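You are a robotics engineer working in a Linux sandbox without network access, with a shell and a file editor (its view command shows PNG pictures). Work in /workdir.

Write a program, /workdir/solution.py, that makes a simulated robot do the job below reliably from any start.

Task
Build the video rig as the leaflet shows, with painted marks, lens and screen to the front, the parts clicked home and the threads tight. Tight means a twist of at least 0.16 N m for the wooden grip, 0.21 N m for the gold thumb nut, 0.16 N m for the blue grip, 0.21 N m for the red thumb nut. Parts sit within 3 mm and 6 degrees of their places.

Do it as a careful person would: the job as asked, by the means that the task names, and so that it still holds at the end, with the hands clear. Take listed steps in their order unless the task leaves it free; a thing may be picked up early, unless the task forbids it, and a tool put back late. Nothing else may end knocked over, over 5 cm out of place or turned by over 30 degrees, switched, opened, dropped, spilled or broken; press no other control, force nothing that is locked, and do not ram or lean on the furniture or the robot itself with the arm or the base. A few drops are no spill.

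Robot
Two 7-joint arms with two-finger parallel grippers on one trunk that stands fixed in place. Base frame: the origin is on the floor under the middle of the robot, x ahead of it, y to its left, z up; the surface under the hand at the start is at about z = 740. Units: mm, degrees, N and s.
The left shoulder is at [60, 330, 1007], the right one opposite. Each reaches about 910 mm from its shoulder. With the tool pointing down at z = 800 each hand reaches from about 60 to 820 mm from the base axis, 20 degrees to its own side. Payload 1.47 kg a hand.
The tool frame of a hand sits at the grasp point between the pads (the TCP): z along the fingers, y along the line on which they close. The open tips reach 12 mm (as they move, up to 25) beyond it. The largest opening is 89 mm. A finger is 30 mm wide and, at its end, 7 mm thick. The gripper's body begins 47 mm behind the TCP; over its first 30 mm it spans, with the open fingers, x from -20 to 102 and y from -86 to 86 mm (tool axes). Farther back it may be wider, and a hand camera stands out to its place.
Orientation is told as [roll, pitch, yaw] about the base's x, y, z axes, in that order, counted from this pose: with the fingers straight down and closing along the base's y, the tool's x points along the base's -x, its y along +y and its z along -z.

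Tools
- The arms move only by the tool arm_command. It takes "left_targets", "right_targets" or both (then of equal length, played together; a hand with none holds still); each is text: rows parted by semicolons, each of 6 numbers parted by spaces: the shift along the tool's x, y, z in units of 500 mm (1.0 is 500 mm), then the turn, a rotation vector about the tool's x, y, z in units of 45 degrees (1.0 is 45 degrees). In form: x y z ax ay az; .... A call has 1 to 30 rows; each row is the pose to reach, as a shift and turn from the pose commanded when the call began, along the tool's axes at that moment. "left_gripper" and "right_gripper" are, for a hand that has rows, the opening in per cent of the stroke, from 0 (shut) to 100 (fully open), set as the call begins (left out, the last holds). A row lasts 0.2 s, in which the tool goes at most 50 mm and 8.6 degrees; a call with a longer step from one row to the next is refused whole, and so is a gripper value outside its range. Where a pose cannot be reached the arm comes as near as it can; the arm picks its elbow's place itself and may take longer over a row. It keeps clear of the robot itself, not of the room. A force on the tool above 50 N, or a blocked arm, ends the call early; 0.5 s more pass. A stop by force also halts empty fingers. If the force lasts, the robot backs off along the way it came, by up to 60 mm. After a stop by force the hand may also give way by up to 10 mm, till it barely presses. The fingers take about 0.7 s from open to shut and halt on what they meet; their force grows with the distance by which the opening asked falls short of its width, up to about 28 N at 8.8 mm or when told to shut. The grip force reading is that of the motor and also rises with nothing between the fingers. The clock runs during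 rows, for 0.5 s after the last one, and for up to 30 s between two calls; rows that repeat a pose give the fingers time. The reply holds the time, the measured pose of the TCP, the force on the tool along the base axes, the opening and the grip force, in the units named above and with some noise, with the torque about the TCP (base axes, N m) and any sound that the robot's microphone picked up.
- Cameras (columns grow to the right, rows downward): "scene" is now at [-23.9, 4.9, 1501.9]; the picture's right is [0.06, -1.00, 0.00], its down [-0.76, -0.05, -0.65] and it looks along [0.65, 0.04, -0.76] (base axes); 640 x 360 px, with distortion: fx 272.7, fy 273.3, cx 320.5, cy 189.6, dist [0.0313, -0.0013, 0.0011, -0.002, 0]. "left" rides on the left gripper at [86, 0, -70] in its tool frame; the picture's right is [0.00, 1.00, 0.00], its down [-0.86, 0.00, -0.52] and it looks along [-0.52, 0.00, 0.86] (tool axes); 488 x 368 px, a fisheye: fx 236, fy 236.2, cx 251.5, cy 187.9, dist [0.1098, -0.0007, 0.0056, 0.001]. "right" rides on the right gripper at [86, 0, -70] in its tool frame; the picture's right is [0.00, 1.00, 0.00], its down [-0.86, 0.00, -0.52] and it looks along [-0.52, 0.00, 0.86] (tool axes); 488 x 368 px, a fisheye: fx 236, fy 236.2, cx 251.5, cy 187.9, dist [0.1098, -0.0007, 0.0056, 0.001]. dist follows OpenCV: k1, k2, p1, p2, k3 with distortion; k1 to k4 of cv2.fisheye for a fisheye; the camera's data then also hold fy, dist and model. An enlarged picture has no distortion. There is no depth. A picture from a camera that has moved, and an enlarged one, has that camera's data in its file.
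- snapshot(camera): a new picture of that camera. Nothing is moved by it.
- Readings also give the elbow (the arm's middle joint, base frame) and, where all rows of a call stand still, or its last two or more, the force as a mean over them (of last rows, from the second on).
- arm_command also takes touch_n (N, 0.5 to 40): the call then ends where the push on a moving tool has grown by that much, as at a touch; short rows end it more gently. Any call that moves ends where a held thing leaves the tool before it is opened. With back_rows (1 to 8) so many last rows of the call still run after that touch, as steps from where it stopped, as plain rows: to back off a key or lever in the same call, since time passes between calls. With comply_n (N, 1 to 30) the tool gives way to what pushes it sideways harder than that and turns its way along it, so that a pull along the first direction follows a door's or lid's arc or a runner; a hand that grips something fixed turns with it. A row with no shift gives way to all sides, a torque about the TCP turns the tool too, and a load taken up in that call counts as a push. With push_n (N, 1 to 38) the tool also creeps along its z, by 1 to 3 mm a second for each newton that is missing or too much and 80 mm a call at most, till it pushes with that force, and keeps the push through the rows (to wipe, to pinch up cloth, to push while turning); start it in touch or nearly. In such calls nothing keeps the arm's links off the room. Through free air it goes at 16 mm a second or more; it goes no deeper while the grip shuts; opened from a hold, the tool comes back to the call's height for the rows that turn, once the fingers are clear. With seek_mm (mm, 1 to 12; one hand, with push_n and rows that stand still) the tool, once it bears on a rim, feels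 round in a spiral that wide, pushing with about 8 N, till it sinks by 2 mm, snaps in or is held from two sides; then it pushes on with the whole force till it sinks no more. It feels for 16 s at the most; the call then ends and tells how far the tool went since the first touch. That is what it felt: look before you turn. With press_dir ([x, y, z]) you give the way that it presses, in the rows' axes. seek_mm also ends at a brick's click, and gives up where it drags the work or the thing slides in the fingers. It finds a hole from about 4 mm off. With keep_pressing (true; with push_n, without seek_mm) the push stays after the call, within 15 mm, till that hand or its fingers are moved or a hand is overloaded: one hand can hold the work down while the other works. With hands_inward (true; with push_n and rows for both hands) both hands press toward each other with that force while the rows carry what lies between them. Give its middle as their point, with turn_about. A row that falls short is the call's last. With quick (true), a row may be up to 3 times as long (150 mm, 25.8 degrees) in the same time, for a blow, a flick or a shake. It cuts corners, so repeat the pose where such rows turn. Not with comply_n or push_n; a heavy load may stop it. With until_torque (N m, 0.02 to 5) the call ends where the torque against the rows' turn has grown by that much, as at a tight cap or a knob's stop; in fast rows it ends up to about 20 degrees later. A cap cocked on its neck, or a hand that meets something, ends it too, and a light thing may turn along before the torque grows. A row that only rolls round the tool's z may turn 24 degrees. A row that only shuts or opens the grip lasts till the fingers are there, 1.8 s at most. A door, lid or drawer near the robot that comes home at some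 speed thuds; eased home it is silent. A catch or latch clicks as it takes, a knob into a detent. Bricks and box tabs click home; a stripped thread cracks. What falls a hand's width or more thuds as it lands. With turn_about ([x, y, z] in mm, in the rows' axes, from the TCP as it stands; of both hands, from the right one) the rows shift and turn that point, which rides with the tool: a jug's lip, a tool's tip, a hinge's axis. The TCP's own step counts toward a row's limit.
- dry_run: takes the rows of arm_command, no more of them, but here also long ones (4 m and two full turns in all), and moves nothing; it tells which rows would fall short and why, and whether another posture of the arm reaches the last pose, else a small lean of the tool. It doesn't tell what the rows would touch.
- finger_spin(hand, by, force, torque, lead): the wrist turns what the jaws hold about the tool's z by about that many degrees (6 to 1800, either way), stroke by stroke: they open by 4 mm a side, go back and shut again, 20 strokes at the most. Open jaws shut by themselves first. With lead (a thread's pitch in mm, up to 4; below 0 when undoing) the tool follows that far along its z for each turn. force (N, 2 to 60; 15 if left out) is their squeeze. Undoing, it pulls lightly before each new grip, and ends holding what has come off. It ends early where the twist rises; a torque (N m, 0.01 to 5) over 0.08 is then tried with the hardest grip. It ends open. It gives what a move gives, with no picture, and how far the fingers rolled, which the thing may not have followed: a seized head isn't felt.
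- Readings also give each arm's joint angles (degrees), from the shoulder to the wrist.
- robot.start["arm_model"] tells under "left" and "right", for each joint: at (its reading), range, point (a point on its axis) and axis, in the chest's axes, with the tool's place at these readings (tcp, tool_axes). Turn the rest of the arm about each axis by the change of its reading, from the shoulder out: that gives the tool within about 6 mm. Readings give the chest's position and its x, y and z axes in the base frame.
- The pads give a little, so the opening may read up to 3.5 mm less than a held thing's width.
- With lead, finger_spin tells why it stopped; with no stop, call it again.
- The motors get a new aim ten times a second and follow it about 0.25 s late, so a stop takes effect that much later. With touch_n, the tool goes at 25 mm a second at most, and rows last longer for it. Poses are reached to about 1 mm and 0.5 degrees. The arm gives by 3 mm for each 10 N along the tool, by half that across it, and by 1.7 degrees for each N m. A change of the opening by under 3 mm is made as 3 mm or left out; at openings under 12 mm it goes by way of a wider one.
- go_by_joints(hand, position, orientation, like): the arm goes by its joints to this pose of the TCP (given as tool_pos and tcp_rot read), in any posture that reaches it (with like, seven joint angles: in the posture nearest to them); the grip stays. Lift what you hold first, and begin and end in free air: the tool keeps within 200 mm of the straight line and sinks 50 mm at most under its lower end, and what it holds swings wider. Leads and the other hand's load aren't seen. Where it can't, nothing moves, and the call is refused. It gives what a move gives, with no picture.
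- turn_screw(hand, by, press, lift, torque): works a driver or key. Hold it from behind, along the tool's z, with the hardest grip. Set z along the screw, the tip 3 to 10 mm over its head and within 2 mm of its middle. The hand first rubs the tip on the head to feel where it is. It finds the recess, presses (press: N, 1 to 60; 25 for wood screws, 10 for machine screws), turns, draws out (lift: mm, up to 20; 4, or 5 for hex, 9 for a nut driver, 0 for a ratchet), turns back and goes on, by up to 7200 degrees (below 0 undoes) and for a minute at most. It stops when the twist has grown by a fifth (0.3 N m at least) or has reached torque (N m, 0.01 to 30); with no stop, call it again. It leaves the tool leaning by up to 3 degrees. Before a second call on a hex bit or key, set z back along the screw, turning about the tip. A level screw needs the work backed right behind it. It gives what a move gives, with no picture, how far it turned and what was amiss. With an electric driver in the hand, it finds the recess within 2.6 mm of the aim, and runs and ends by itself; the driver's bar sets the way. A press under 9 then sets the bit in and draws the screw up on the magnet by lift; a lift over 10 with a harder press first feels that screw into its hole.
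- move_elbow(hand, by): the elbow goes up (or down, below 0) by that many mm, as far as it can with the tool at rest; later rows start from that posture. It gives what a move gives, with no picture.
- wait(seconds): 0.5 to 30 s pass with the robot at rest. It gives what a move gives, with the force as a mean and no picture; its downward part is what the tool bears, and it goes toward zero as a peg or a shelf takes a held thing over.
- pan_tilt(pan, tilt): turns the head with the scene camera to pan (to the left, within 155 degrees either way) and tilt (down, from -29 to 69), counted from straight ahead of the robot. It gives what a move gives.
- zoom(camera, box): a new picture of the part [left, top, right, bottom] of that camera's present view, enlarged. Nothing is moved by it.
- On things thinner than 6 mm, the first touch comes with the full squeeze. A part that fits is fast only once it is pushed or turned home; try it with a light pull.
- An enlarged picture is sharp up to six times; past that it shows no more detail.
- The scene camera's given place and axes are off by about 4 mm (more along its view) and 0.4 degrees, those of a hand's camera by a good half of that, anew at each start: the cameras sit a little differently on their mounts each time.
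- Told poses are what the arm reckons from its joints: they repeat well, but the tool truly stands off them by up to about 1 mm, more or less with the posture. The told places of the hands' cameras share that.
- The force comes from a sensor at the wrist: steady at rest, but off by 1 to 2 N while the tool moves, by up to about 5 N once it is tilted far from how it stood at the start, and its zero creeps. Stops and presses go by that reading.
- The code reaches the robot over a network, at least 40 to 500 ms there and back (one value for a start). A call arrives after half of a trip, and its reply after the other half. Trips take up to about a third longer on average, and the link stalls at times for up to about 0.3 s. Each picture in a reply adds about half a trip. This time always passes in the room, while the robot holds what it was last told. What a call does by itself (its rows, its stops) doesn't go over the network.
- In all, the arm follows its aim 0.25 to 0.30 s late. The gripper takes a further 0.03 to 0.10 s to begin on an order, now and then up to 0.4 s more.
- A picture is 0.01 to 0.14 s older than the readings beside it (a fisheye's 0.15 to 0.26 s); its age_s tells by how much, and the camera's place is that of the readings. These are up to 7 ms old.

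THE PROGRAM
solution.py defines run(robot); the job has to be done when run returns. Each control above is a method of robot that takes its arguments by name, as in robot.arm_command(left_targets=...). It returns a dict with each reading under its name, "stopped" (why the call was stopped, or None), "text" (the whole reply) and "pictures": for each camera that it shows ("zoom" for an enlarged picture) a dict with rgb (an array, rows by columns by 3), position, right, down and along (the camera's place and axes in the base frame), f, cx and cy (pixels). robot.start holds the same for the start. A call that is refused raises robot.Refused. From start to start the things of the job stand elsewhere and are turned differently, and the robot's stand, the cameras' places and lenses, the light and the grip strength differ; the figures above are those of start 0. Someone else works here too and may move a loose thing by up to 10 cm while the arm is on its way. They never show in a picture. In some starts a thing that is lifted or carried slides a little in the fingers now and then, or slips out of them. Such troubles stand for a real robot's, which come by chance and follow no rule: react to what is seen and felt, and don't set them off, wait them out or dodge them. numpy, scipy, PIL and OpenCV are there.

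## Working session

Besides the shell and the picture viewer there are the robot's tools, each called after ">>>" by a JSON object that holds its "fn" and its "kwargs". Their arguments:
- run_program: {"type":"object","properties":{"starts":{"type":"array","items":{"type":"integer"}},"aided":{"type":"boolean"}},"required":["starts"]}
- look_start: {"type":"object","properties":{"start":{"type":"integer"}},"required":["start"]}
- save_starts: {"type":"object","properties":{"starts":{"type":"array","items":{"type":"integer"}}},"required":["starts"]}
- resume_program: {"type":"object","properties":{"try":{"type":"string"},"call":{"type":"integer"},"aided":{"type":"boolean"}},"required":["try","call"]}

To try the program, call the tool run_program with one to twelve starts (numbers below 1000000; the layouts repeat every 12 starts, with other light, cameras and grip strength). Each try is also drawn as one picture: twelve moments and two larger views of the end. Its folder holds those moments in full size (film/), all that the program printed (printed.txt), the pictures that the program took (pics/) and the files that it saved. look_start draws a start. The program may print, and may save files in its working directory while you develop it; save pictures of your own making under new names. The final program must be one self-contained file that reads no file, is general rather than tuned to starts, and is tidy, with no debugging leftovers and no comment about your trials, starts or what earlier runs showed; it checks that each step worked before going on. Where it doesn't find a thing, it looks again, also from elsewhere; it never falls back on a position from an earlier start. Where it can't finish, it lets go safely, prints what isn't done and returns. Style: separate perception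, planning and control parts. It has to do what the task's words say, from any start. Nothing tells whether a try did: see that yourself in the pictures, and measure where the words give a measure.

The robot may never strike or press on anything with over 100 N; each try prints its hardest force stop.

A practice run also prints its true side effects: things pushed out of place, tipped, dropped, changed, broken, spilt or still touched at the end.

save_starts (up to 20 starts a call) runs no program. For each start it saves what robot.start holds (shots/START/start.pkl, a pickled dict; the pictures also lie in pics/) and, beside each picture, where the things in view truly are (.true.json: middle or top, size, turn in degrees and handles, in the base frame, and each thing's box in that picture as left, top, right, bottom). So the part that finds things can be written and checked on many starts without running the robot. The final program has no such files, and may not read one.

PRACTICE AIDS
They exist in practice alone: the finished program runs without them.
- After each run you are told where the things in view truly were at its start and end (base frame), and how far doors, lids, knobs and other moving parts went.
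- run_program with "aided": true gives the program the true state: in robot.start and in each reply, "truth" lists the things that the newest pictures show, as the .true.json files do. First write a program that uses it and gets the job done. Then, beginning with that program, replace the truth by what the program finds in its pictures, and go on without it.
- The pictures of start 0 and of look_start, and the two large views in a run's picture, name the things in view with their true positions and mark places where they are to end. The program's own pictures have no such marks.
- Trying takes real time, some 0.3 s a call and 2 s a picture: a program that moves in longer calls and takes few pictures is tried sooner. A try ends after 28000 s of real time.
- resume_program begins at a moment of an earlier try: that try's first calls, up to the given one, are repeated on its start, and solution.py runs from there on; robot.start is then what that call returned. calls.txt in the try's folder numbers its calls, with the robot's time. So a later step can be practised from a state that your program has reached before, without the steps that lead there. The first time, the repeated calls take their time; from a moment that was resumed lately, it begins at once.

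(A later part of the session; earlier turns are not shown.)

View /workdir/v/a.jpg

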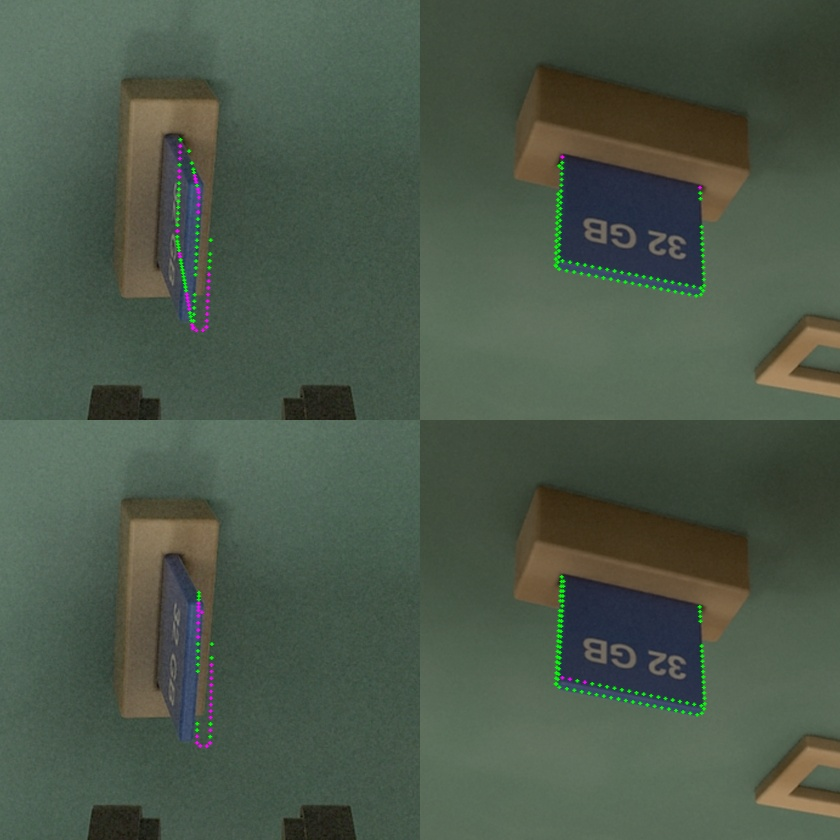

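```bash
cd /workdir && cat src/g_control.py
```

```text
# ======================================================================================================
# Control
# ======================================================================================================

class Slipped(Trouble):
    """The hand has lost what it held."""


class Caught(Trouble):
    """A part does not come along when it is lifted."""


class Arms:
    """The robot's readings and its moves."""

    def __init__(self, robot):
        self.robot, self.readings = robot, robot.start
        self.clicks, self.pressing = 0, 0.0

    def call(self, name, **arguments):
        """Runs a control of the robot, and returns why it stopped early, if it did."""
        try:
            reply = getattr(self.robot, name)(**arguments)
        except self.robot.Refused as refusal:
            raise Trouble(str(refusal)) from refusal
        self.readings = {**self.readings, **reply}
        self.clicks += bool(re.search(r"heard:.*(snap|click)", reply["text"]))
        return reply["stopped"]

    def tool(self, hand):
        turn = Rotation.from_euler("xyz", self.readings[f"{hand}_tcp_rot"], degrees=True).as_matrix()
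        return pose(self.readings[f"{hand}_tool_pos"], turn @ DOWN)

    def opening(self, hand):
        return float(np.clip(self.readings[f"{hand}_gripper_width"], 0, STROKE))

    def is_twisted(self, hand):
        """Whether the arm has wandered into a posture in which it soon comes to the end of a joint."""
        joints = self.readings[f"{hand}_joint angles"]
        return abs(joints[0]) > 115 or abs(joints[2]) > 85 or joints[5] < 0

    def bodies(self, camera):
        """The convex bodies of the robot that may stand in this camera's way."""
        found, cube = [], corners(np.array([[(-55.0,) * 3, (55.0,) * 3]]))[0]
        for hand in HANDS:
            tool, boxes = self.tool(hand), hand_boxes(self.opening(hand))
            if hand == camera:
                boxes = finger_boxes(self.opening(hand))
                boxes[:, 0, 2] = np.maximum(boxes[:, 0, 2], -85)
            elif camera == "scene":
                joints = [shoulder(hand), self.readings[f"{hand}_elbow"], posture(hand, tool)[2], apply(tool, -250 * Z)]
                found += [np.vstack([a + cube, b + cube]) for a, b in zip(joints, joints[1:])]
            elif gap(tool, self.tool(camera))[0] > 250:
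                continue
            found += list(apply(tool, np.vstack([corners(boxes), corners(boxes) * [1, -1, 1]])))
        return found

    @staticmethod
    def rows(steps):
        """The text of the rows; steps holds, by hand, the poses to pass in the frame of the tool as it stands."""
        tables = {hand: np.c_[poses[:, :3, 3] / 500, rotvec(poses[:, :3, :3]) / 45] for hand, poses in steps.items()}
        return {f"{hand}_targets": ";".join(" ".join(f"{value:.6f}" for value in row) for row in table)
                for hand, table in tables.items()}

    def command(self, steps, opening=None, **options):
        if opening is not None:
            options.update({f"{hand}_gripper": float(np.clip(100 * opening / STROKE, 0, 100)) for hand in steps})
        return self.call("arm_command", **self.rows(steps), **options)

    def follow(self, hand, poses, opening=None, rehearse=False, **options):
        """Passes through the poses; returns why it stopped early, if it did."""
        start = self.tool(hand)
        while len(poses):
            steps = inv(start) @ poses[:30]
            steps = steps[np.maximum.accumulate(gap(steps, np.eye(4))[1]) < 168]
            if rehearse:
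                misses = re.findall(r"short by ([\d.]+) mm and ([\d.]+)", self.robot.dry_run(**self.rows({hand: steps}))["text"])
                if np.greater(np.array(misses, float).reshape(-1, 2), (6, 2.5)).any():
                    raise OutOfReach("the arm cannot go that way")
            stopped = self.command({hand: steps}, opening, **options)
            if stopped:
                return stopped
            start, poses, opening = poses[len(steps) - 1], poses[len(steps):], None
        return None

    def move(self, hand, T, step=30.0, **options):
        return self.follow(hand, line(self.tool(hand), T, step), **options)

    def stay(self, hand, rows=2, opening=None, **options):
        return self.command({hand: np.tile(np.eye(4), (rows, 1, 1))}, opening, **options)

    def push(self, hand, force, rows=6):
        """Presses straight down with this force, giving way to the sides."""
        self.pressing = force
        self.stay(hand, rows, push_n=force, comply_n=1, press_dir=(-self.tool(hand)[2, :3]).tolist())

    def press(self, hand, forces, floor):
        """Presses harder and harder, till there is a click or the tool has sunk to this level."""
        clicks = self.clicks
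        for force in forces:
            if self.clicks == clicks and self.tool(hand)[2, 3] > floor:
                self.push(hand, force, 8)

    def ease_off(self, hand):
        """Takes the push away in steps; the bent arm would skid if it straightened at once."""
        while self.pressing > 1:
            self.push(hand, 0.42 * self.pressing if self.pressing > 4.5 else 1)

    def go_by_joints(self, hand, T):
        """Takes up a pose in free air with the elbow up and the wrist unwound."""
        away = T[:3, 3] - shoulder(hand)
        like = [-SIDE[hand] * np.degrees(np.arctan2(away[1], away[0])), 10, 0, 100, 0, 70, SIDE[hand] * posture(hand, T)[1]]
        turn = Rotation.from_matrix(T[:3, :3] @ DOWN).as_euler("xyz", degrees=True)
        self.call("go_by_joints", hand=hand, position=T[:3, 3].tolist(), orientation=turn.tolist(), like=np.array(like).tolist())


class Eyes:
    """Takes enlarged pictures of places in the room."""

    def __init__(self, arms):
        self.arms = arms
        self.lenses = dict(arms.robot.start["pictures"])
        self.mounts = {camera: np.eye(4) for camera in ("scene",) + HANDS}

    def face_table(self):
        self.arms.call("pan_tilt", pan=0, tilt=50)
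        self.lenses["scene"] = self.arms.robot.snapshot(camera="scene")["pictures"]["scene"]

    def bounds(self, camera, points):
        """The corners of the box that points take up in a camera's plain picture."""
        lens = self.lenses[camera]
        if camera == "scene":
            local = (points - lens["position"]) @ np.c_[lens["right"], lens["down"], lens["along"]]
            flat = local[:, :2] / local[:, 2:]
        else:
            local = apply(inv(self.arms.tool(camera) @ HAND_CAMERA), points)
            flat = unit(local[:, :2]) * np.radians(np.minimum(angle(local, Z), 42))[:, None]
        pixels = flat * (1 + lens["dist"][0] * np.sum(flat ** 2, 1, keepdims=True)) * lens["f"] + [lens["cx"], lens["cy"]]
        return pixels.min(0), pixels.max(0)

    def picture(self, camera, low, high):
        size = np.array(self.lenses[camera]["rgb"].shape[1::-1])
        half = np.clip((high - low) / 2, size / 12 if camera == "scene" else 50, size / 2)
        middle = np.clip((low + high) / 2, half, size - half)
        shot = self.arms.robot.zoom(camera=camera, box=np.r_[middle - half, middle + half].round().astype(int).tolist())
        return Picture(shot["pictures"]["zoom"], camera, self.mounts[camera], self.arms.bodies(camera))

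    def close_up(self, camera, place, radius):
        return self.picture(camera, *self.bounds(camera, place + radius * sphere(40)))

    def tiles(self, camera, region, levels, columns, rows):
        """Pictures that together cover a region of the table."""
        low, high = self.bounds(camera, np.array(list(itertools.product(*region, levels)), float))
        low, high = np.maximum(low, 0), np.minimum(high, self.lenses[camera]["rgb"].shape[1::-1])
        size = (high - low) / [columns, rows]
        return [self.picture(camera, low + size * cell - 2, low + size * cell + size + 2)
                for cell in itertools.product(range(columns), range(rows))]


def parked(hand):
    return upright_tool((300, 620 * SIDE[hand], 1060), 180 + 50 * SIDE[hand])


@dataclass
class Grip:
    """A part in a hand; its pose is in the tool's frame."""
    hand: str
    load: Thing
    grasp: np.record


class Hands:
    """Moves the hands about the scene, one at a time, and takes and leaves things."""

    def __init__(self, arms, scene):
        self.arms, self.scene = arms, scene
        self.grip = None

    def held(self):
        return Thing(self.grip.load.part, self.arms.tool(self.grip.hand) @ self.grip.load.pose)

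    def check_grip(self):
        """Raises Slipped if the fingers have closed on nothing; the part is then lost."""
        if self.grip and self.arms.opening(self.grip.hand) < max(self.grip.grasp.width - 6, 0.3 * self.grip.grasp.width):
            self.scene.lost[self.grip.load.part] = self.held()
            self.grip = None
            raise Slipped("it slipped out of the fingers")

    def is_parked(self, hand):
        return gap(self.arms.tool(hand), parked(hand))[0] < 20

    def park(self, hand):
        with suppress(OutOfReach):
            if not self.is_parked(hand):
                self.go(hand, parked(hand))
        if not self.is_parked(hand) or self.arms.is_twisted(hand):
            self.unwind(hand)

    def unwind(self, hand):
        """Parks the hand by way of its joints, high above everything, which gives the arm its plain posture back."""
        arms = self.arms
        if not self.is_parked(hand):
            arms.follow(hand, way_up(hand, arms.tool(hand), self.scene.obstacles(), arms.opening(hand)))
        for share in (0.0, 0.5, 1.0):
            if share:
                arms.call("move_elbow", hand=hand, by=300)
                away = (arms.tool(hand)[:3, 3] - shoulder(hand)) * [1, 1, 0]
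                arms.move(hand, shifted(arms.tool(hand), share * (380 * unit(away) - away)), 40)
            with suppress(Trouble):
                arms.go_by_joints(hand, parked(hand))
                break
        self.check_grip()

    def go(self, hand, T, opening=None):
        """Goes to a pose over the things that are in the way."""
        arms = self.arms
        load = self.grip.load if self.grip and self.grip.hand == hand else None
        other = [apply(arms.tool(OTHER[hand]), hand_points(round(arms.opening(OTHER[hand]))))]
        obstacles = self.scene.obstacles(extra=other + ([self.held().skin] if self.grip and not load else []))
        path = route(hand, arms.tool(hand), T, obstacles, max(arms.opening(hand), opening or 0), load)
        stopped = arms.follow(hand, np.array([*path, T]), opening, rehearse=True)
        self.check_grip()
        if stopped:
            raise Trouble(f"the hand was stopped: {stopped}")
        if np.greater(gap(arms.tool(hand), T), (12, 5)).any():
            raise OutOfReach("the hand did not get there")

    def reach(self, hand, T, opening=None):
        """The same, if need be in another posture."""
        try:
            self.go(hand, T, opening)
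        except OutOfReach:
            self.unwind(hand)
            self.go(hand, T, opening)

    def travel(self, hand, T, opening=None):
        """The same once the other hand is out of the way."""
        self.park(OTHER[hand])
        if self.arms.is_twisted(hand) and not self.grip:
            self.park(hand)
        self.reach(hand, T, opening)

    def withdraw(self, hand, by=45.0):
        """Draws the hand back along its fingers."""
        self.arms.move(hand, raised(hand, backed(self.arms.tool(hand), by), 0), 15)

    def reach_in(self, hand, tool, grasp):
        """From in front of a part: brings the open fingers round it; tells whether they are left pressing on the ground."""
        arms = self.arms
        advance = fingertip(grasp.width) - fingertip(arms.opening(hand))
        arms.move(hand, backed(tool, STANDOFF - 22))
        arms.move(hand, backed(tool, 6 if grasp.skim else 1), 5, touch_n=4)
        if grasp.skim and gap(arms.tool(hand), tool)[0] < 8:
            arms.move(hand, backed(tool, -advance - 4), 1, touch_n=2)
            if advance > 1:
                arms.move(hand, backed(arms.tool(hand), advance - 0.4))
        if gap(arms.tool(hand), tool)[0] > 4.5:
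            raise Trouble("the fingers met something on their way in")
        if grasp.skim and advance <= 1:
            arms.stay(hand, 4, push_n=8)
            return True
        if gap(arms.tool(hand), tool)[0] > 0.9 and not grasp.skim:
            arms.move(hand, tool)
        return False

    def pinch(self, hand, thing, grasp):
        """From in front of a thing: reaches in and shuts the fingers on it; returns the grip."""
        arms = self.arms
        pressing = self.reach_in(hand, thing.pose @ grasp.pose, grasp)
        arms.stay(hand, 1, grasp.width - 10)
        local = inv(arms.tool(hand)) @ thing.pose
        if pressing:
            arms.move(hand, backed(arms.tool(hand), 5))
        if not -4.5 < arms.opening(hand) - grasp.width < 2.5 or arms.opening(hand) < 0.3 * grasp.width:
            arms.stay(hand, 1, arms.opening(hand) + 14)
            raise Trouble("the fingers did not find it as thick as it is")
        squared = turned(local, aligning(local[:3, :3] @ grasp.pose[:3, 1], Y), apply(local, grasp.centre))
        return Grip(hand, Thing(thing.part, shifted(squared, -apply(squared, grasp.centre)[1] * Y)), grasp)

    def grasp(self, hand, thing, grasp):
        self.grip = self.pinch(hand, thing, grasp)
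        del self.scene.loose[thing.part]

    def take(self, hand, thing, grasp):
        self.grasp(hand, thing, grasp)
        if not self.lift(LIFT):
            self.arms.move(hand, thing.pose @ grasp.pose, 4, touch_n=6)
            self.let_go()
            raise Caught("it is caught on something")

    def take_over(self, hand, grasp):
        """From in front of the held part: takes it from the other hand, which then leaves."""
        giver, self.grip = self.grip, self.pinch(hand, self.held(), grasp)
        self.arms.stay(giver.hand, 1, giver.grasp.width + 11)
        self.withdraw(giver.hand, STANDOFF)
        self.park(giver.hand)

    def lift(self, by):
        """Raises the held part; tells whether it came along freely."""
        arms, hand = self.arms, self.grip.hand
        arms.ease_off(hand)
        stopped = arms.move(hand, raised(hand, shifted(arms.tool(hand), by * Z), 0), 7, touch_n=5 + 2 * self.grip.load.part.bulk[1])
        self.check_grip()
        return not stopped

    def let_go(self, spread=None):
        """Opens the fingers and takes down where the part was left."""
        thing, (hand, width) = self.held(), (self.grip.hand, self.grip.grasp.width)
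        self.arms.stay(hand, 1, width + (spread or release_spread(width)))
        self.scene.loose[thing.part], self.grip = thing, None
        return thing

    def set_down(self, T):
        """From above: lowers the held part onto the ground in this pose, lets go and withdraws."""
        arms, hand = self.arms, self.grip.hand
        tool = T @ inv(self.grip.load.pose)
        arms.move(hand, shifted(tool, 4 * Z), 6, touch_n=4) or arms.move(hand, shifted(tool, -5 * Z), 1.2, touch_n=2.5)
        self.check_grip()
        thing = self.let_go(11.0)
        thing.pose = come_to_rest(thing, self.scene.ground)
        self.withdraw(hand, STANDOFF)

    def height(self, seat):
        return self.held().pose[2, 3] - seat[2, 3]

    def engage(self, seat, deepest, offsets):
        """From above its seat: lowers the held part into the mouth, trying beside it if it lands on the rim; tells if it is in."""
        arms, hand, part = self.arms, self.grip.hand, self.grip.load.part
        tool, clicks = seat @ inv(self.grip.load.pose), arms.clicks
        inside = part.entry - (2 if part.entry - part.travel < SHALLOW else 4)
        for offset in offsets:
            aim = shifted(tool, seat[:3, :2] @ offset)
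            arms.move(hand, shifted(aim, (part.entry + 4) * Z), 8)
            arms.move(hand, shifted(aim, max(part.entry - 7, deepest) * Z), 1.5, touch_n=3)
            arms.press(hand, (4, 9, 15) if part.entry < SHALLOW else (4,), tool[2, 3] + inside - 1)
            self.check_grip()
            if arms.clicks > clicks or self.height(seat) < inside or not self.lift(4):
                return True
        self.lift(HOVER - 4)
        return False

    def lower(self, seat, deepest):
        """Slides the held part down its seat to this height; where it binds, it is pushed and gives way to the sides."""
        arms, hand, part = self.arms, self.grip.hand, self.grip.load.part
        for _ in range(4):
            if self.height(seat) > deepest + 1.5:
                arms.ease_off(hand)
                if arms.move(hand, shifted(arms.tool(hand), (deepest - self.height(seat)) * Z), 3, touch_n=4):
                    arms.push(hand, 5)
                    if self.height(seat) < deepest + (CATCH if part.joint == "click" else 7):
                        break

    def insert(self, seat, rise, offsets):
        """Puts the held part in, down to this height over its seat or till it clicks; tells whether it went in."""
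        arms, hand, part = self.arms, self.grip.hand, self.grip.load.part
        deepest, clicks = max(rise, part.travel), arms.clicks
        if not self.engage(seat, deepest, offsets):
            return False
        if part.entry >= SHALLOW and arms.clicks == clicks:
            self.lower(seat, deepest)
        if rise == 0 and arms.clicks == clicks:
            centred = part.joint == "click" and np.linalg.norm(self.grip.grasp.centre[:2] - part.press[:2]) < 12
            forces = [force for force in ((5, 10, 15, 20, 25) if centred else (4,)) if force > arms.pressing]
            arms.press(hand, forces, arms.tool(hand)[2, 3] - self.height(seat) - 2.5)
        arms.ease_off(hand)
        self.check_grip()
        if part.joint == "slide" and self.height(seat) > rise + 0.4 * part.entry:
            raise Trouble("it jams on its way in")
        return True

    def press_home(self, hand, tool, forces):
        """From above: presses with shut fingertips, harder and harder; returns how far above this pose they stopped."""
        arms = self.arms
        arms.move(hand, shifted(tool, -2 * Z), 1.5, touch_n=3)
        arms.press(hand, forces, tool[2, 3] - 5)
        arms.ease_off(hand)
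        height = arms.tool(hand)[2, 3] - tool[2, 3]
        arms.move(hand, raised(hand, shifted(arms.tool(hand), 45 * Z), 0), 12)
        return height

    def drag(self, hand, tool, shift):
        """From in front of this pose: puts shut fingertips on a part and slides it along the ground."""
        arms = self.arms
        arms.move(hand, backed(tool, 8), 8, touch_n=3) or arms.move(hand, shifted(tool, -4 * Z), 1.5, touch_n=2)
        arms.push(hand, 4, 4)
        arms.move(hand, shifted(arms.tool(hand), shift), 3.5, push_n=4, press_dir=(-arms.tool(hand)[2, :3]).tolist())
        arms.ease_off(hand)
        self.withdraw(hand, STANDOFF)

    def screw_on(self, torque):
        """Starts the held part on its thread under a light push, then spins it till it is tight."""
        arms, hand = self.arms, self.grip.hand
        arms.push(hand, 6)
        arms.command({hand: pose(R=rot(np.outer(np.arange(1, 13) * 13.5, Z)))}, push_n=6, comply_n=1)
        arms.ease_off(hand)
        for _ in range(4):
            if arms.call("finger_spin", hand=hand, by=900, force=20, torque=torque, lead=THREAD_PITCH):
                break
        tight = "torque asked for" in arms.readings["text"]
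        self.let_go(8.0)
        return tight

    def push_plate(self, goal):
        """From in front of its edge: slides the base plate to this pose with both hands."""
        arms, plate = self.arms, self.scene.rig[PLATE].pose
        for hand in HANDS:
            arms.move(hand, shifted(plate @ pushing_pose(hand), 4 * plate[:3, 0]), 2, touch_n=2)
        stations = line(plate, goal, 6, 1) @ inv(plate)
        for chunk in np.array_split(stations, len(stations) // 31 + 1):
            tools = {hand: arms.tool(hand) for hand in HANDS}
            motions = chunk @ plate @ inv(self.scene.rig[PLATE].pose)
            arms.command({hand: inv(tool) @ motions @ tool for hand, tool in tools.items()}, touch_n=35)
            middle = np.mean([arms.tool(hand)[:3, 3] - tool[:3, 3] for hand, tool in tools.items()], 0)
            self.scene.move_rig(shifted(pose(self.scene.rig[PLATE].pose[:3, 3], (chunk[-1] @ plate)[:3, :3]), middle))
        arms.command({hand: inv(arms.tool(hand)) @ shifted(arms.tool(hand), -12 * goal[:3, 0])[None] for hand in HANDS})


def ring(radius, count):
    turns = np.arange(count) * 2 * np.pi / count
    return list(radius * np.c_[np.cos(turns), np.sin(turns)])


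SHALLOW = 9.0               # in joints less deep than this, the catch begins right at the mouth
CATCH = 22.0                # in deeper ones it may begin this far above the seat
THREAD_PITCH = 1.27
SEARCHES = [np.zeros(2)] + ring(1.0, 4), [np.zeros(2)] + ring(1.9, 6)
```

```bash
cd /workdir && grep -n "^def \|^class \|    def " src/f_planning.py | tr '\n' ';' | cut -c1-3500; echo; sed -n '/^def grasps/,/^class Regrasps/p' src/f_planning.py | head -230
```

```text
7:class Blocked(Trouble):;11:class OutOfReach(Trouble):;16:class Scene:;25:    def things(self, *but):;28:    def seat(self, part):;31:    def move_rig(self, T):;38:    def floor(self, level):;43:    def obstacles(self, *but, extra=()):;46:    def ahead(self, part=None):;58:def swept_boxes(width, spread):;66:def lowest(ups, width, spread):;73:def box_gaps(local, middles, halves):;81:def hand_points(opening):;88:class Obstacles:;91:    def __init__(self, ground, clouds):;96:    def near(self, place, radius=420.0):;101:    def headroom(self, tool, width, spread):;108:    def room(self, hand, tool, width, spread=0.0):;119:    def room_for(self, part, T):;130:def line(A, B, step=40.0, turn=7.5):;137:def backed(T, by):;141:def swing(hand, A, B):;157:def raised(hand, T, level):;165:def arch(hand, start, end, obstacles, opening, load):;167:    def room(T):;189:def route(hand, start, end, obstacles, opening, load=None):;199:def way_up(hand, start, obstacles, opening):;209:def viewpoints(hand, target, distance, obstacles, elevations=(50, 65, 80, 89)):;219:def plan_view(place, normal, scene, part):;232:def varied(tools, count, bias=0.0):;250:def pinches(part):;269:def grasps_from(part, R, width, cells):;295:def skimming_grasps(part):;307:def grasps_of(part):;317:def least_headroom(grasps):;321:def posture_costs(hand, tools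, easy_lean=45.0):;326:def hold_costs(part, T, grasps, floor, rise=LIFT, easy_lean=45.0):;343:def table_cost(obstacles, hand, tool, grasp, spread):;351:def release_spread(width):;355:def letting_go(obstacles, hand, tool, width, part, margin):;368:def seat_cost(obstacles, hand, tool, grasp, part):;372:def seat_costs(part, seat, grasps):;383:def in_the_way(points, scene, bar_too, margin=0.0):;390:def rests(part, scene, wanted, faces=None):;418:class Transfer:;430:def cheapest_chain(costs, least_stops):;447:class Regrasps:;450:    def __init__(self, thing, scene, shunned=(), spread=11.0):;459:    def check(self, site, spin, h, index):;472:    def can_pick(self):;483:    def cheapest(self, costs, least, least_stops):;487:    def search(self, least_stops):;505:    def transfer(self, first, second, cost):;509:    def first_transfer(self, aside=False):;522:    def add_stops(self, places, faces=None):;528:def hands_apart(first, first_width, second, second_width):;537:def meeting(hand, given, taken):;550:def spun(grasp, spin):;555:def crossing(poses, other):;560:class Handovers(Regrasps):;563:    def __init__(self, thing, scene, shunned=(), spread=11.0):;580:    def check(self, site, spin, h, index):;594:    def transfer(self, first, second, cost):;602:def tumbled(part, downs):;611:def come_to_rest(thing, ground):;617:class Tumbles(Regrasps):;620:    def __init__(self, thing, scene, shunned=(), spread=11.0):;625:    def first_transfer(self, aside=False):;640:def plan_transfer(thing, scene, shunned, aside):;650:def neighbours(thing, scene):;666:def on_tool_axis(grip):;671:def rest_cost(grip, T, obstacles):;679:def fits_there(grip, T, scene):;683:def easiest_rest(grip, held, scene):;696:def pressing_poses(thing, point, frame, hands, tilts):;711:def plan_press(thing, obstacles, hands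):;721:def ways_out(thing, scene, obstacles):;739:def plan_drag(thing, scene):;754:def pushing_pose(hand):;

def grasps_from(part, R, width, cells):
    """Firm grasps on a pair of faces with the tool turned so: for each depth the best and the outermost ones."""
    mass, weight = part.bulk
    local, skin = cells @ R, (part.shape.skin @ R).astype(np.float32)
    middles, halves = swept_boxes(width + 1, 6.0)
    sides = part.shape.middle @ R[:, 0] + np.clip(part.shape.radius / 7, 4, 7) * np.arange(-9, 10)
    for depth in (6, 9, 13, 19, 28):
        found = []
        for side in sides:
            band = local[np.abs(local[:, 0] - side) < 14]
            tip = band[:, 2].min(initial=np.inf) + depth
            contact = band[band[:, 2] < tip - 1]
            if len(contact) < 12 or tip > band[:, 2].max() + 4:
                continue
            centre, twist = contact.mean(0), 36 * np.sqrt(contact.var(0).sum())
            strain = weight * np.linalg.norm((centre - mass @ R)[::2]) / twist
            cost = 3 * strain + 110 / twist + 1.5 / (tip - centre[2]) + 6 / len(contact) + ((centre[0] - side) / 12) ** 2
            origin = np.float32([side, centre[1], tip - fingertip(width)])
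            if strain < 0.5 and cost < 2.6 and box_gaps(skin - origin, middles, halves + np.float32([2, 0, 2])) > 0:
                found.append((pose(R @ origin, R), width, cost, R @ centre, False))
        if found:
            costs = np.array([grasp[2] for grasp in found])
            good = np.nonzero(costs < costs.min() + 0.6)[0]
            yield from (found[i] for i in sorted({good[0], costs.argmin(), good[-1]}))


def skimming_grasps(part):
    """Grasps by the edges of a thin part that lies flat, with the fingertips on the ground."""
    size, mass = part.shape.high - part.shape.low, part.bulk[0]
    places = [(Y, z * Z) for z in np.linspace(-3, 0.45 * size[2], 4)] + [(Z, part.shape.middle)]
    for ahead, (closing, centre) in itertools.product((X, -X), places) if size[0] < THIN else ():
        width = round(size @ closing, 1)
        if width < 78:
            origin = centre + (size[0] / 2 - 0.3 - fingertip(width)) * ahead
            yield pose(origin, np.c_[np.cross(closing, ahead), closing, ahead]), width, 3 + np.linalg.norm(centre - mass) / 10, centre, True


@lru_cache(None)
def grasps_of(part):
    """Records of: the tool's pose in the part's frame, the width, a cost, the contact's middle, and if it skims the ground."""
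    found = list(skimming_grasps(part))
    for (closing, width, cells), turn in itertools.product(pinches(part), range(0, 360, 15)):
        ahead = rot(turn * closing) @ np.roll(closing, 1)
        found += grasps_from(part, np.c_[np.cross(closing, ahead), closing, ahead], width, cells)
    found += [(T @ pose(R=rot(180 * Z)), *rest) for T, *rest in found]
    return np.array(found, GRASP).view(np.recarray)


def least_headroom(grasps):
    return np.where(grasps.skim, -2.0, 1.2)


def posture_costs(hand, tools, easy_lean=45.0):
    slack, roll, _ = posture(hand, tools)
    return np.where(reaches(hand, tools), (lean(tools) / easy_lean) ** 2.5 + 4 / np.maximum(slack, 4) + 0.4 * (roll / 150) ** 4, np.inf)


def hold_costs(part, T, grasps, floor, rise=LIFT, easy_lean=45.0):
    """For each spin of a part in this pose, each hand and each grasp: what the posture costs; inf if it is impossible."""
    poses = T @ part.spins
    costs = np.full((len(poses), 2, len(grasps)), np.inf, np.float32)
    ups = poses[:, 2] @ grasps.pose.transpose(2, 1, 0)
    usable = ups[2] < -0.48
    for width in np.unique(grasps.width):
        own = grasps.width == width
        usable[:, own] &= lowest(np.moveaxis(ups[..., own], 0, -1), width, 6.0) > floor + least_headroom(grasps[own])
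    spin, index = np.nonzero(usable)
    tools = poses[spin] @ grasps.pose[index]
    for h, hand in enumerate(HANDS):
        cost = grasps.cost[index] / 2 + posture_costs(hand, tools, easy_lean)
        costs[spin, h, index] = np.where(reaches(hand, shifted(tools, rise * Z), 4), cost, np.inf)
    return costs


def table_cost(obstacles, hand, tool, grasp, spread):
    """What the lack of room costs at a pose for picking up or putting down."""
    if obstacles.headroom(tool, grasp.width, spread) < least_headroom(grasp) or not reaches(hand, backed(tool, STANDOFF), 2, 158):
        return np.inf
    room = min(obstacles.room(hand, T, grasp.width, spread) for T in (tool, backed(tool, 25)))
    return 2 / room if room > 1 else np.inf


def release_spread(width):
    return max(6.0, 12.5 - width)


def letting_go(obstacles, hand, tool, width, part, margin):
    """The cost, and the height over its seat, at which the hand had best let go of a part that is safely in."""
    options = []
    for rise in (0, 2, 5, 9, 14, 20):
        if rise <= max(0, part.entry - 12):
            room = obstacles.room(hand, shifted(tool, rise * Z), width, release_spread(width))
            if room > margin:
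                options.append((rise / 8 + 2 / max(room, 0.3), rise))
            if room > 5:
                break
    return min(options, default=(np.inf, None))


def seat_cost(obstacles, hand, tool, grasp, part):
    return letting_go(obstacles, hand, tool, grasp.width, part, 1.2)[0] + np.linalg.norm(grasp.centre[:2]) / 60


def seat_costs(part, seat, grasps):
    """Like hold_costs, for putting the part into its seat; a thread needs the tool on its axis, with room to turn."""
    costs = hold_costs(part, seat, grasps, 0.0, part.entry + HOVER + 12, 28.0)
    if part.joint == "thread":
        along_axis = (lean(grasps.pose) < 1) & (np.linalg.norm(grasps.pose[:, :2, 3], axis=1) < 1) & (grasps.width > 26)
        for h, hand in enumerate(HANDS):
            roll = posture(hand, (seat @ part.spins)[:, None] @ grasps.pose)[1]
            costs[:, h][~along_axis | (np.abs(roll - 105) > 20)] = np.inf
    return costs


def in_the_way(points, scene, bar_too, margin=0.0):
    """Which points lie where the base plate slides or the hands work round the rig."""
    x, y, _ = np.moveaxis(apply(inv(scene.site), points), -1, 0)
    y = np.abs(y) - margin
    return (x > -140 - margin) & (y < 128) | bar_too & (np.abs(x - STUD_X) < 62 + margin) & (y < 215)


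def rests(part, scene, wanted, faces=None):
    """Poses in which a part could be put down on free, even ground, clear of the rig, near the wanted places."""
    ground, shape = scene.ground, part.shape
    faces = faces or [down for down, topple in part.faces if topple > 10 or part.turns == ROUND]
    taken = cKDTree(scene.obstacles(part).points[::3, :2])
    grid = np.array(list(itertools.product(range(320, 740, 15), range(-540, 600, 15), [0.0])))
    half = min(np.sort(shape.high - shape.low)[1] / 2 + 6, 45)
    free = taken.query(grid[:, :2], distance_upper_bound=120)[0].clip(0, 120)
    usable = (free > half + 16) & (np.abs(ground.inside_mat(grid)) > half) & ~in_the_way(grid, scene, True, half)
    yaws = [np.arange(0, 360 / part.turns if abs(down[2]) > 0.99 else 360, 30) for down in faces]
    R = np.vstack([rot(np.outer(yaw, Z)) @ rot(aligning(down, -Z)) for yaw, down in zip(yaws, faces)])
    found = {}
    for place in wanted:
        remoteness = np.linalg.norm(grid[:, :2] - place[:2], axis=1) - 3 * free
        for spot in np.nonzero(usable)[0][np.argsort(remoteness[usable])][:400:3]:
            poses = ground.settled(part, pose(grid[spot] - R @ shape.middle, R))
            points = apply(poses, feet(part))
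            inside = ground.inside_mat(points)
            good = ((inside.min(1) > 4) | (inside.max(1) < -4)) & (points[..., 0].min(1) > 285)
            good &= ~in_the_way(points, scene, True).any(1)
            good[good] = np.isinf(taken.query(points[good][..., :2], distance_upper_bound=20)[0]).all(1)
            if good.any():
                found[spot] = poses[good]
                break
    return [T for poses in found.values() for T in poses]


@dataclass
class Transfer:
    """One grasp, and the poses of the part from which and to which it leads."""
    hand: str
    grasp: np.record
    spread: float
    source: np.ndarray
    target: np.ndarray
    final: bool
    cost: float
    onward: "Transfer" = None   # set if the other hand takes the part over in the air


def cheapest_chain(costs, least_stops):
    """From costs by site, hand and grasp (site 0 is the start, 1 the seat, the others are stops on the table):
    the site, hand and grasp at each picking up and putting down, and the sum."""
    onward, values = [costs[1]], []
    for _ in range(3 if len(costs) > 2 else 0):
        values.append((costs[2:] + onward[-1]).min((1, 2)))
        onward.append((costs[2:] + values[-1][:, None, None]).min(0) + REGRASP_COST)
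    totals = [(costs[0] + cost).min() if stops >= least_stops else np.inf for stops, cost in enumerate(onward)]
    chain, site = [], 0
    for stops in range(np.argmin(totals), -1, -1) if np.isfinite(min(totals)) else ():
        hold = np.unravel_index(np.argmin(costs[site] + onward[stops]), costs[1].shape)
        chain.append((site, *hold))
        site = 2 + np.argmin(costs[(slice(2, None), *hold)] + values[stops - 1]) if stops else 1
        chain.append((site, *hold))
    return chain, min(totals)


class Regrasps:
```

```bash
cd /workdir && sed -n '447,757p' src/f_planning.py; sed -n 16,56p src/f_planning.py
```

```text
class Regrasps:
    """Plans a part's way to its seat, with stops on the table if need be; room is checked only where it matters."""

    def __init__(self, thing, scene, shunned=(), spread=11.0):
        self.part, self.scene, self.shunned, self.spread = thing.part, scene, shunned, spread
        self.grasps, later = grasps_of(self.part), scene.ahead(self.part)
        self.sites = [thing.pose, later.seat(self.part)]
        self.costs = [hold_costs(self.part, thing.pose, self.grasps, scene.ground.height(thing.middle, 30)),
                      seat_costs(self.part, self.sites[1], self.grasps)]
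        self.obstacles, self.at_seat = scene.obstacles(self.part), later.obstacles(self.part)
        self.checked = set()

    def check(self, site, spin, h, index):
        """Adds the cost of the room there, for this grasp and for those that differ from it only by a shift."""
        part, grasps, hand = self.part, self.grasps, HANDS[h]
        obstacles = (self.at_seat if site == 1 else self.obstacles).near(self.sites[site][:3, 3], 330)
        alike = (grasps.width == grasps.width[index]) & (gap(grasps.pose, grasps.pose[index])[1] < 1)
        for i in np.nonzero(alike & np.isfinite(self.costs[site][spin, h]))[0]:
            tool = self.sites[site] @ part.spins[spin] @ grasps.pose[i]
            cost = (seat_cost(obstacles, hand, tool, grasps[i], part) if site == 1
                    else table_cost(obstacles, hand, tool, grasps[i], self.spread))
            failures = sum(other == hand and np.less(gap(tool, T), (10, 20)).all() for other, T in self.shunned)
            self.costs[site][spin, h, i] += cost + 2 * failures
            self.checked.add((site, spin, h, i))

    def can_pick(self):
        """Whether there is room for any grasp of the part where it lies."""
        costs = self.costs[0]
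        for flat in np.argsort(costs, axis=None)[:min(np.isfinite(costs).sum(), 1500)]:
            hold = np.unravel_index(flat, costs.shape)
            if (0, *hold) not in self.checked:
                self.check(0, *hold)
            if np.isfinite(costs[hold]):
                return True
        return False

    def cheapest(self, costs, least, least_stops):
        chain, total = cheapest_chain(least, least_stops)
        return [(site, costs[site][:, h, index].argmin(), h, index) for site, h, index in chain], total

    def search(self, least_stops):
        """The first transfer of the cheapest chain in which there is room for every hold, or None."""
        least = np.array([cost.min(0) for cost in self.costs])
        for _ in range(200):
            holds, total = self.cheapest(self.costs, least, least_stops)
            if self.checked.issuperset(holds):
                break
            for hold in holds:
                if hold not in self.checked:
                    self.check(*hold)
                    least[hold[0]] = self.costs[hold[0]].min(0)
        else:
            sure = [np.full_like(cost, np.inf) for cost in self.costs]
            for site, *hold in self.checked:
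                sure[site][tuple(hold)] = self.costs[site][tuple(hold)]
            holds, total = self.cheapest(sure, np.array([cost.min(0) for cost in sure]), least_stops)
        return self.transfer(*holds[:2], total) if holds else None

    def transfer(self, first, second, cost):
        source, target = (self.sites[site] @ self.part.spins[spin] for site, spin, _, _ in (first, second))
        return Transfer(HANDS[first[2]], self.grasps[first[3]], self.spread, source, target, second[0] == 1, cost)

    def first_transfer(self, aside=False):
        """The next transfer, or None. With aside, the part is first put down somewhere else."""
        best = None if aside else self.search(0)
        here = self.sites[0][:3, 3]
        near = [here, 410 * X, 470 * X + np.sign(here[1]) * 280 * Y]
        wide = [np.array([x, y]) for x in (370, 560) for y in (-420, -250, 250, 420)]
        for places, good_enough in (near, REGRASP_COST + 2 + self.costs[1].min()), (wide, 14 + self.costs[1].min()):
            if best and best.cost < good_enough:
                break
            self.add_stops(places)
            best = self.search(int(aside)) or best
        return best

    def add_stops(self, places, faces=None):
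        for T in rests(self.part, self.scene, places, faces):
            self.sites.append(T)
            self.costs.append(hold_costs(self.part, T, self.grasps, self.scene.ground.height(T[:3, 3])))


def hands_apart(first, first_width, second, second_width):
    """How far two hands in these poses stay from each other while they open a little."""
    gaps = []
    for A, own, B, other in (first, first_width, second, second_width), (second, second_width, first, first_width):
        points = apply((inv(A) @ B).astype(np.float32), hand_points(round(other + 3)))
        gaps.append(box_gaps(points[points[:, 2] < 45], *swept_boxes(own, 11.0)))
    return min(gaps)


def meeting(hand, given, taken):
    """The cost, and the pose in the air, at which a part held in one grasp is best taken in another by the other hand."""
    down, side = unit(given[:3, 2] + taken[:3, 2]), unit(given[:3, 2] - taken[:3, 2])
    level = Rotation.align_vectors([-Z, -SIDE[hand] * Y], [down, side])[0].as_matrix()
    yaw, pitch, roll = np.array(list(itertools.product(range(-45, 46, 15), (-20, 0), (-12, 0, 12))), float).T
    R = rot(np.outer(yaw, Z)) @ rot(np.outer(pitch, Y)) @ rot(np.outer(roll, X)) @ level
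    poses = pose([450, 0, 940] - R @ taken[:3, 3], R)
    costs = (yaw / 45) ** 2
    for either, tools in (hand, poses @ given), (OTHER[hand], poses @ taken):
        costs = np.where(reaches(either, backed(tools, STANDOFF)), costs + posture_costs(either, tools, 60.0), np.inf)
    return costs.min(), poses[costs.argmin()]


def spun(grasp, spin):
    """The same grasp on another one of a part's like sides."""
    return np.array([(spin @ grasp.pose, grasp.width, grasp.cost, apply(spin, grasp.centre), grasp.skim)], GRASP).view(np.recarray)[0]


def crossing(poses, other):
    """Whether two hands could hold a part in these grasps at once, as far as their directions tell."""
    return np.abs(angle(poses[..., :3, 2], other[:3, 2]) - 112) < 42


class Handovers(Regrasps):
    """The same for a way whose last leg begins in the air, where one hand takes the part from the other."""

    def __init__(self, thing, scene, shunned=(), spread=11.0):
        super().__init__(thing, scene, shunned, spread)
        part, seat, costs = self.part, self.sites[1], self.costs[1]
        for flat in np.argsort(costs, axis=None)[:400]:
            hold = np.unravel_index(flat, costs.shape)
            if np.isfinite(costs[hold]) and (1, *hold) not in self.checked:
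                super().check(1, *hold)
        self.last_legs = [[], []]       # by the hand that gives
        for cost, spin, h, index in sorted((float(costs[hold[1:]]), *hold[1:]) for hold in self.checked):
            for side in part.spins[::max(1, part.turns // 4)] if cost < np.inf and len(self.last_legs[1 - h]) < 40 else ():
                target = seat @ part.spins[spin] @ inv(side)
                self.last_legs[1 - h].append(Transfer(HANDS[h], spun(self.grasps[index], side), 11.0, None, target, True, cost))
        self.costs[1], self.checked, self.meetings = np.full((1, 2, len(self.grasps)), np.inf, np.float32), set(), {}
        for h, legs in enumerate(self.last_legs):
            for leg in legs[::-1]:
                self.costs[1][0, h, crossing(self.grasps.pose, leg.grasp.pose)] = HANDOVER_COST + leg.cost

    def check(self, site, spin, h, index):
        if site != 1:
            return super().check(site, spin, h, index)
        grasp, self.costs[1][0, h, index] = self.grasps[index], np.inf
        self.checked.add((1, 0, h, index))
        for leg in self.last_legs[h]:
            taken = leg.grasp
            if crossing(grasp.pose, taken.pose) and hands_apart(grasp.pose, grasp.width, taken.pose, taken.width) > 3.5:
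                extra, T = meeting(HANDS[h], grasp.pose, taken.pose)
                if extra < np.inf:
                    self.costs[1][0, h, index] = HANDOVER_COST + leg.cost + extra
                    self.meetings[h, index] = replace(leg, source=T)
                    break

    def transfer(self, first, second, cost):
        transfer = super().transfer(first, second, cost)
        if not transfer.final:
            return transfer
        onward = self.meetings[first[2:]]
        return replace(transfer, target=onward.source, final=False, onward=onward)


def tumbled(part, downs):
    """The part's own directions that point down once it has come to rest, if it is let go with these down."""
    points = part.shape.vertices - part.bulk[0]
    for _ in range(160):
        lowest_points = points[(downs @ points.T).argmax(-1)]
        downs = unit(downs - 0.015 * unit(lowest_points - downs * np.sum(lowest_points * downs, -1, keepdims=True)))
    return downs


def come_to_rest(thing, ground):
    """The pose in which a part will lie that has been let go on the ground."""
    turn = aligning(thing.pose[:3, :3] @ tumbled(thing.part, -thing.pose[2, :3]), -Z)
    return ground.settled(thing.part, turned(thing.pose, turn * (np.linalg.norm(turn) > 12), thing.middle))


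class Tumbles(Regrasps):
    """The last resort for a part that can be picked up, but not brought to its seat: it is put down so that it tips over."""

    def __init__(self, thing, scene, shunned=(), spread=11.0):
        super().__init__(thing, scene, shunned, spread)
        self.costs[1] = np.zeros((1, 2, len(self.grasps)), np.float32)
        self.checked = set(itertools.product([1], [0], range(2), range(len(self.grasps))))

    def first_transfer(self, aside=False):
        part, here, downs = self.part, self.sites[0], sphere(30)
        ends = tumbled(part, downs)
        other = angle(ends[:, None], part.spins[:, :3, :3] @ -here[2, :3]).min(1) > 30
        upright = angle(ends, -Z) < 10
        choices = [[-here[2, :3]]] if aside else [downs[other & upright & (angle(downs, -Z) < 50)], downs[other]]
        for faces in choices if aside or here[2, 2] < 0.98 else ():
            if len(faces):
                self.add_stops([here[:3, 3], 470 * X + np.sign(here[1, 3]) * 280 * Y], list(faces))
                transfer = self.search(1)
                if transfer:
                    return transfer
        return None


def plan_transfer(thing, scene, shunned, aside):
    """The next transfer of a loose part: by way of the table if that will do, else by way of the other hand."""
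    for kind, spread in itertools.product((Regrasps, Handovers, Tumbles), (11.0, 6.0)):
        planner = kind(thing, scene, shunned, spread)
        transfer = planner.first_transfer(aside) if planner.can_pick() else None
        if transfer:
            return transfer
    raise Blocked("no grasp is free")


def neighbours(thing, scene):
    """The loose things close to this one: first those whose removal frees the most grasps."""
    part, tree = thing.part, cKDTree(thing.skin[:, :2])
    grasps = grasps_of(part)
    holds = np.argwhere(np.isfinite(hold_costs(part, thing.pose, grasps, scene.ground.level)))
    rated = []
    for other in scene.loose.values():
        distance = tree.query(other.skin[::5, :2])[0].min()
        if other is not thing and distance < 80 and len(holds):
            alone = Obstacles(scene.ground, [other.skin])
            rooms = [alone.room(HANDS[h], thing.pose @ part.spins[spin] @ grasps.pose[i], grasps.width[i], 11.0)
                     for spin, h, i in thinned(holds, 60)]
            rated.append((np.mean(np.less(rooms, 1.5)) - distance / 1000, other))
    return [other for share, other in sorted(rated, key=lambda pair: -pair[0]) if share > 0]


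def on_tool_axis(grip):
    """Whether a held part would turn on the spot when the wrist rolls."""
    return np.linalg.norm(grip.load.pose[:2, 3]) < 2.2 + grip.load.pose[2, 3] / 40 and lean(grip.load.pose) < 4


def rest_cost(grip, T, obstacles):
    """What it costs to put a held part down in this pose."""
    tool = T @ inv(grip.load.pose)
    if not (reaches(grip.hand, tool, 8, 157) and reaches(grip.hand, shifted(tool, 15 * Z), 2, 157)):
        return np.inf
    return (lean(tool) / 45) ** 2 + table_cost(obstacles, grip.hand, tool, grip.grasp, 11.0)


def fits_there(grip, T, scene):
    return np.isfinite(rest_cost(grip, T, scene.obstacles()))


def easiest_rest(grip, held, scene):
    """Where to put down a held part that cannot go where it was meant to; at worst, it is set down as it hangs."""
    part, obstacles = held.part, scene.obstacles()
    for faces in None, [-held.pose[2, :3]]:
        places = rests(part, scene, (held.middle, shoulder(grip.hand) * [7, 0.6, 0]), faces)
        poses = [T @ spin for T in places for spin in part.spins[::max(1, part.turns // 8)]]
        poses.sort(key=lambda T: gap(T, held.pose)[0] / 4 + gap(T, held.pose)[1] + 2 * lean(T @ inv(grip.load.pose)))
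        for T in poses:
            if np.isfinite(rest_cost(grip, T, obstacles)):
                return T
    raise Trouble("there is no place to put it down")


def pressing_poses(thing, point, frame, hands, tilts):
    """Hands, and poses in which their shut fingertips touch a point on top of a thing; the best come first."""
    options, own = [], Obstacles(None, [thing.skin])
    for hand, yaw, tilt, aside in itertools.product(hands, range(0, 360, 15), tilts, (0, 5, -5, 10, -10)):
        R = frame @ rot(yaw * Z) @ DOWN @ rot(tilt * X)
        tool = pose(point - R @ [aside, 6.5 * np.sign(-R[2, 1]) * bool(tilt), fingertip(0)], R)
        slack, roll, _ = posture(hand, shifted(tool, 12 * Z))
        if reaches(hand, shifted(tool, 12 * Z), 8):
            cost = (2 * np.sin(np.radians(yaw)) ** 2 + (tilt / 15) ** 2 + (aside / 8) ** 2 + 6 / slack + 0.4 * (roll / 150) ** 4
                    + 0.8 * hands.index(hand))
            options.append((cost, hand, tool))
    return ((hand, tool) for _, hand, tool in sorted(options, key=lambda option: option[0])
            if own.room(hand, shifted(tool, 3 * Z), 0.0) > 1.5)


def plan_press(thing, obstacles, hands):
    """The hand and the tool's pose in which shut fingertips touch a part's top where it is pressed home."""
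    point = apply(thing.pose, thing.part.press)
    obstacles = obstacles.near(point, 300)
    for hand, tool in pressing_poses(thing, point, thing.pose[:3, :3], hands, (0, 10, -10, 20, -20)):
        if obstacles.room(hand, tool, 0.0) > 1.5:
            return hand, tool
    raise Trouble("there is no room to press it home")


def ways_out(thing, scene, obstacles):
    """Shifts along the ground by which a part could slide into the open; the best come first."""
    skin, rated = thinned(thing.skin, 200), []
    heights = obstacles.points[:, 2]
    tree = cKDTree(obstacles.points[(heights > skin[:, 2].min() + 3) & (heights < skin[:, 2].max() + 40)])
    least = min(tree.query(skin)[0].min(), 3.0) - 1
    for direction in rot(np.outer(range(0, 360, 20), Z)) @ X:
        for length in range(5, 75, 5):
            there = shifted(thing.pose, length * direction)
            distances = tree.query(skin + length * direction, distance_upper_bound=45)[0].clip(0, 45)
            if distances.min() < least or scene.ground.clearance(thing.part, there) < -3 or there[0, 3] < 320:
                break
            if length >= 20:
                remoteness = min(np.linalg.norm(there[:2, 3] - shoulder(hand)[:2]) for hand in HANDS)
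                rated.append((distances.min() + distances.mean() - length / 10 - max(remoteness - 600, 0) / 2, length * direction))
    return [shift for _, shift in sorted(rated, key=lambda pair: -pair[0])]


def plan_drag(thing, scene):
    """A hand, the pose in which its shut fingertips touch the top of a part, and the shift that draws that into the open."""
    skin, mass = thing.skin, apply(thing.pose, thing.part.bulk[0])
    top = skin[np.argmax(skin[:, 2] - 0.4 * np.linalg.norm((skin - mass)[:, :2], axis=1))]
    obstacles = scene.obstacles(thing.part).near(top, 380)
    shifts = ways_out(thing, scene, obstacles)[:90:3]
    shifts.sort(key=lambda shift: not Regrasps(Thing(thing.part, shifted(thing.pose, shift)), scene).can_pick())
    for hand, tool in pressing_poses(thing, top, np.eye(3), list(HANDS), (0, 15, -15, 30, -30, 45, -45)):
        if min(obstacles.room(hand, T, 0.0) for T in (tool, backed(tool, 20), backed(tool, 40))) > 1:
            for shift in shifts:
                if all(reaches(hand, T, 8) and obstacles.room(hand, T, 0.0) > 1 for T in line(tool, shifted(tool, shift), 12)[::-1]):
                    return hand, tool, shift
    raise Blocked("no grasp is free, and it cannot be drawn into the open")


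def pushing_pose(hand):
    """The tool's pose, in the base plate's frame, in which shut fingers lie against the plate's front edge."""
    R = rot(-8 * Y) @ rot(180 * Z) @ DOWN
    return pose((PLATE.shape.low[0], 100 * SIDE[hand], 7) - R @ [15, 0, fingertip(0)], R)
class Scene:
    ground: Ground
    rig: dict                   # the things built in so far, by part; the base plate comes first
    loose: dict                 # the parts that lie about, as far as their places are known
    fixtures: list
    clutter: np.ndarray         # points on stands and unknown things
    site: np.ndarray            # the base plate's pose for the build
    lost: dict = field(default_factory=dict)    # the parts that have gone astray, as they were last known

    def things(self, *but):
        return [t for t in [*self.rig.values(), *self.loose.values(), *self.fixtures] if t.part not in but]

    def seat(self, part):
        return self.rig[PARTS[part.parent]].pose @ pose(part.seat)

    def move_rig(self, T):
        """Takes the base plate to the place and heading of this pose, and what is on it with it."""
        plate = self.rig[PLATE].pose
        motion = pose((*T[:2, 3], plate[2, 3]), rot(rotvec(T[:3, :3]) * Z)) @ np.linalg.inv(plate)
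        for thing in self.rig.values():
            thing.pose = motion @ thing.pose

    def floor(self, level):
        """The ground with the rig on it, as far as that is under this level."""
        points = np.vstack([thing.skin for thing in self.rig.values()])
        return Relief(self.ground, points[points[:, 2] < max(level, self.site[2, 3] + 20)])

    def obstacles(self, *but, extra=()):
        return Obstacles(self.ground, [self.clutter, *(thing.skin for thing in self.things(*but)), *extra])

    def ahead(self, part=None):
        """The scene as it will be when it is this part's turn, or at the end."""
        later = Scene(self.ground, {t.part: Thing(t.part, t.pose) for t in self.rig.values()}, dict(self.loose),
                      self.fixtures, self.clutter, self.site)
        later.move_rig(self.site)
        for earlier in itertools.takewhile(lambda other: other is not part, KIT):
            later.rig.setdefault(earlier, Thing(earlier, later.seat(earlier)))
            later.loose.pop(earlier, None)
        return later
```

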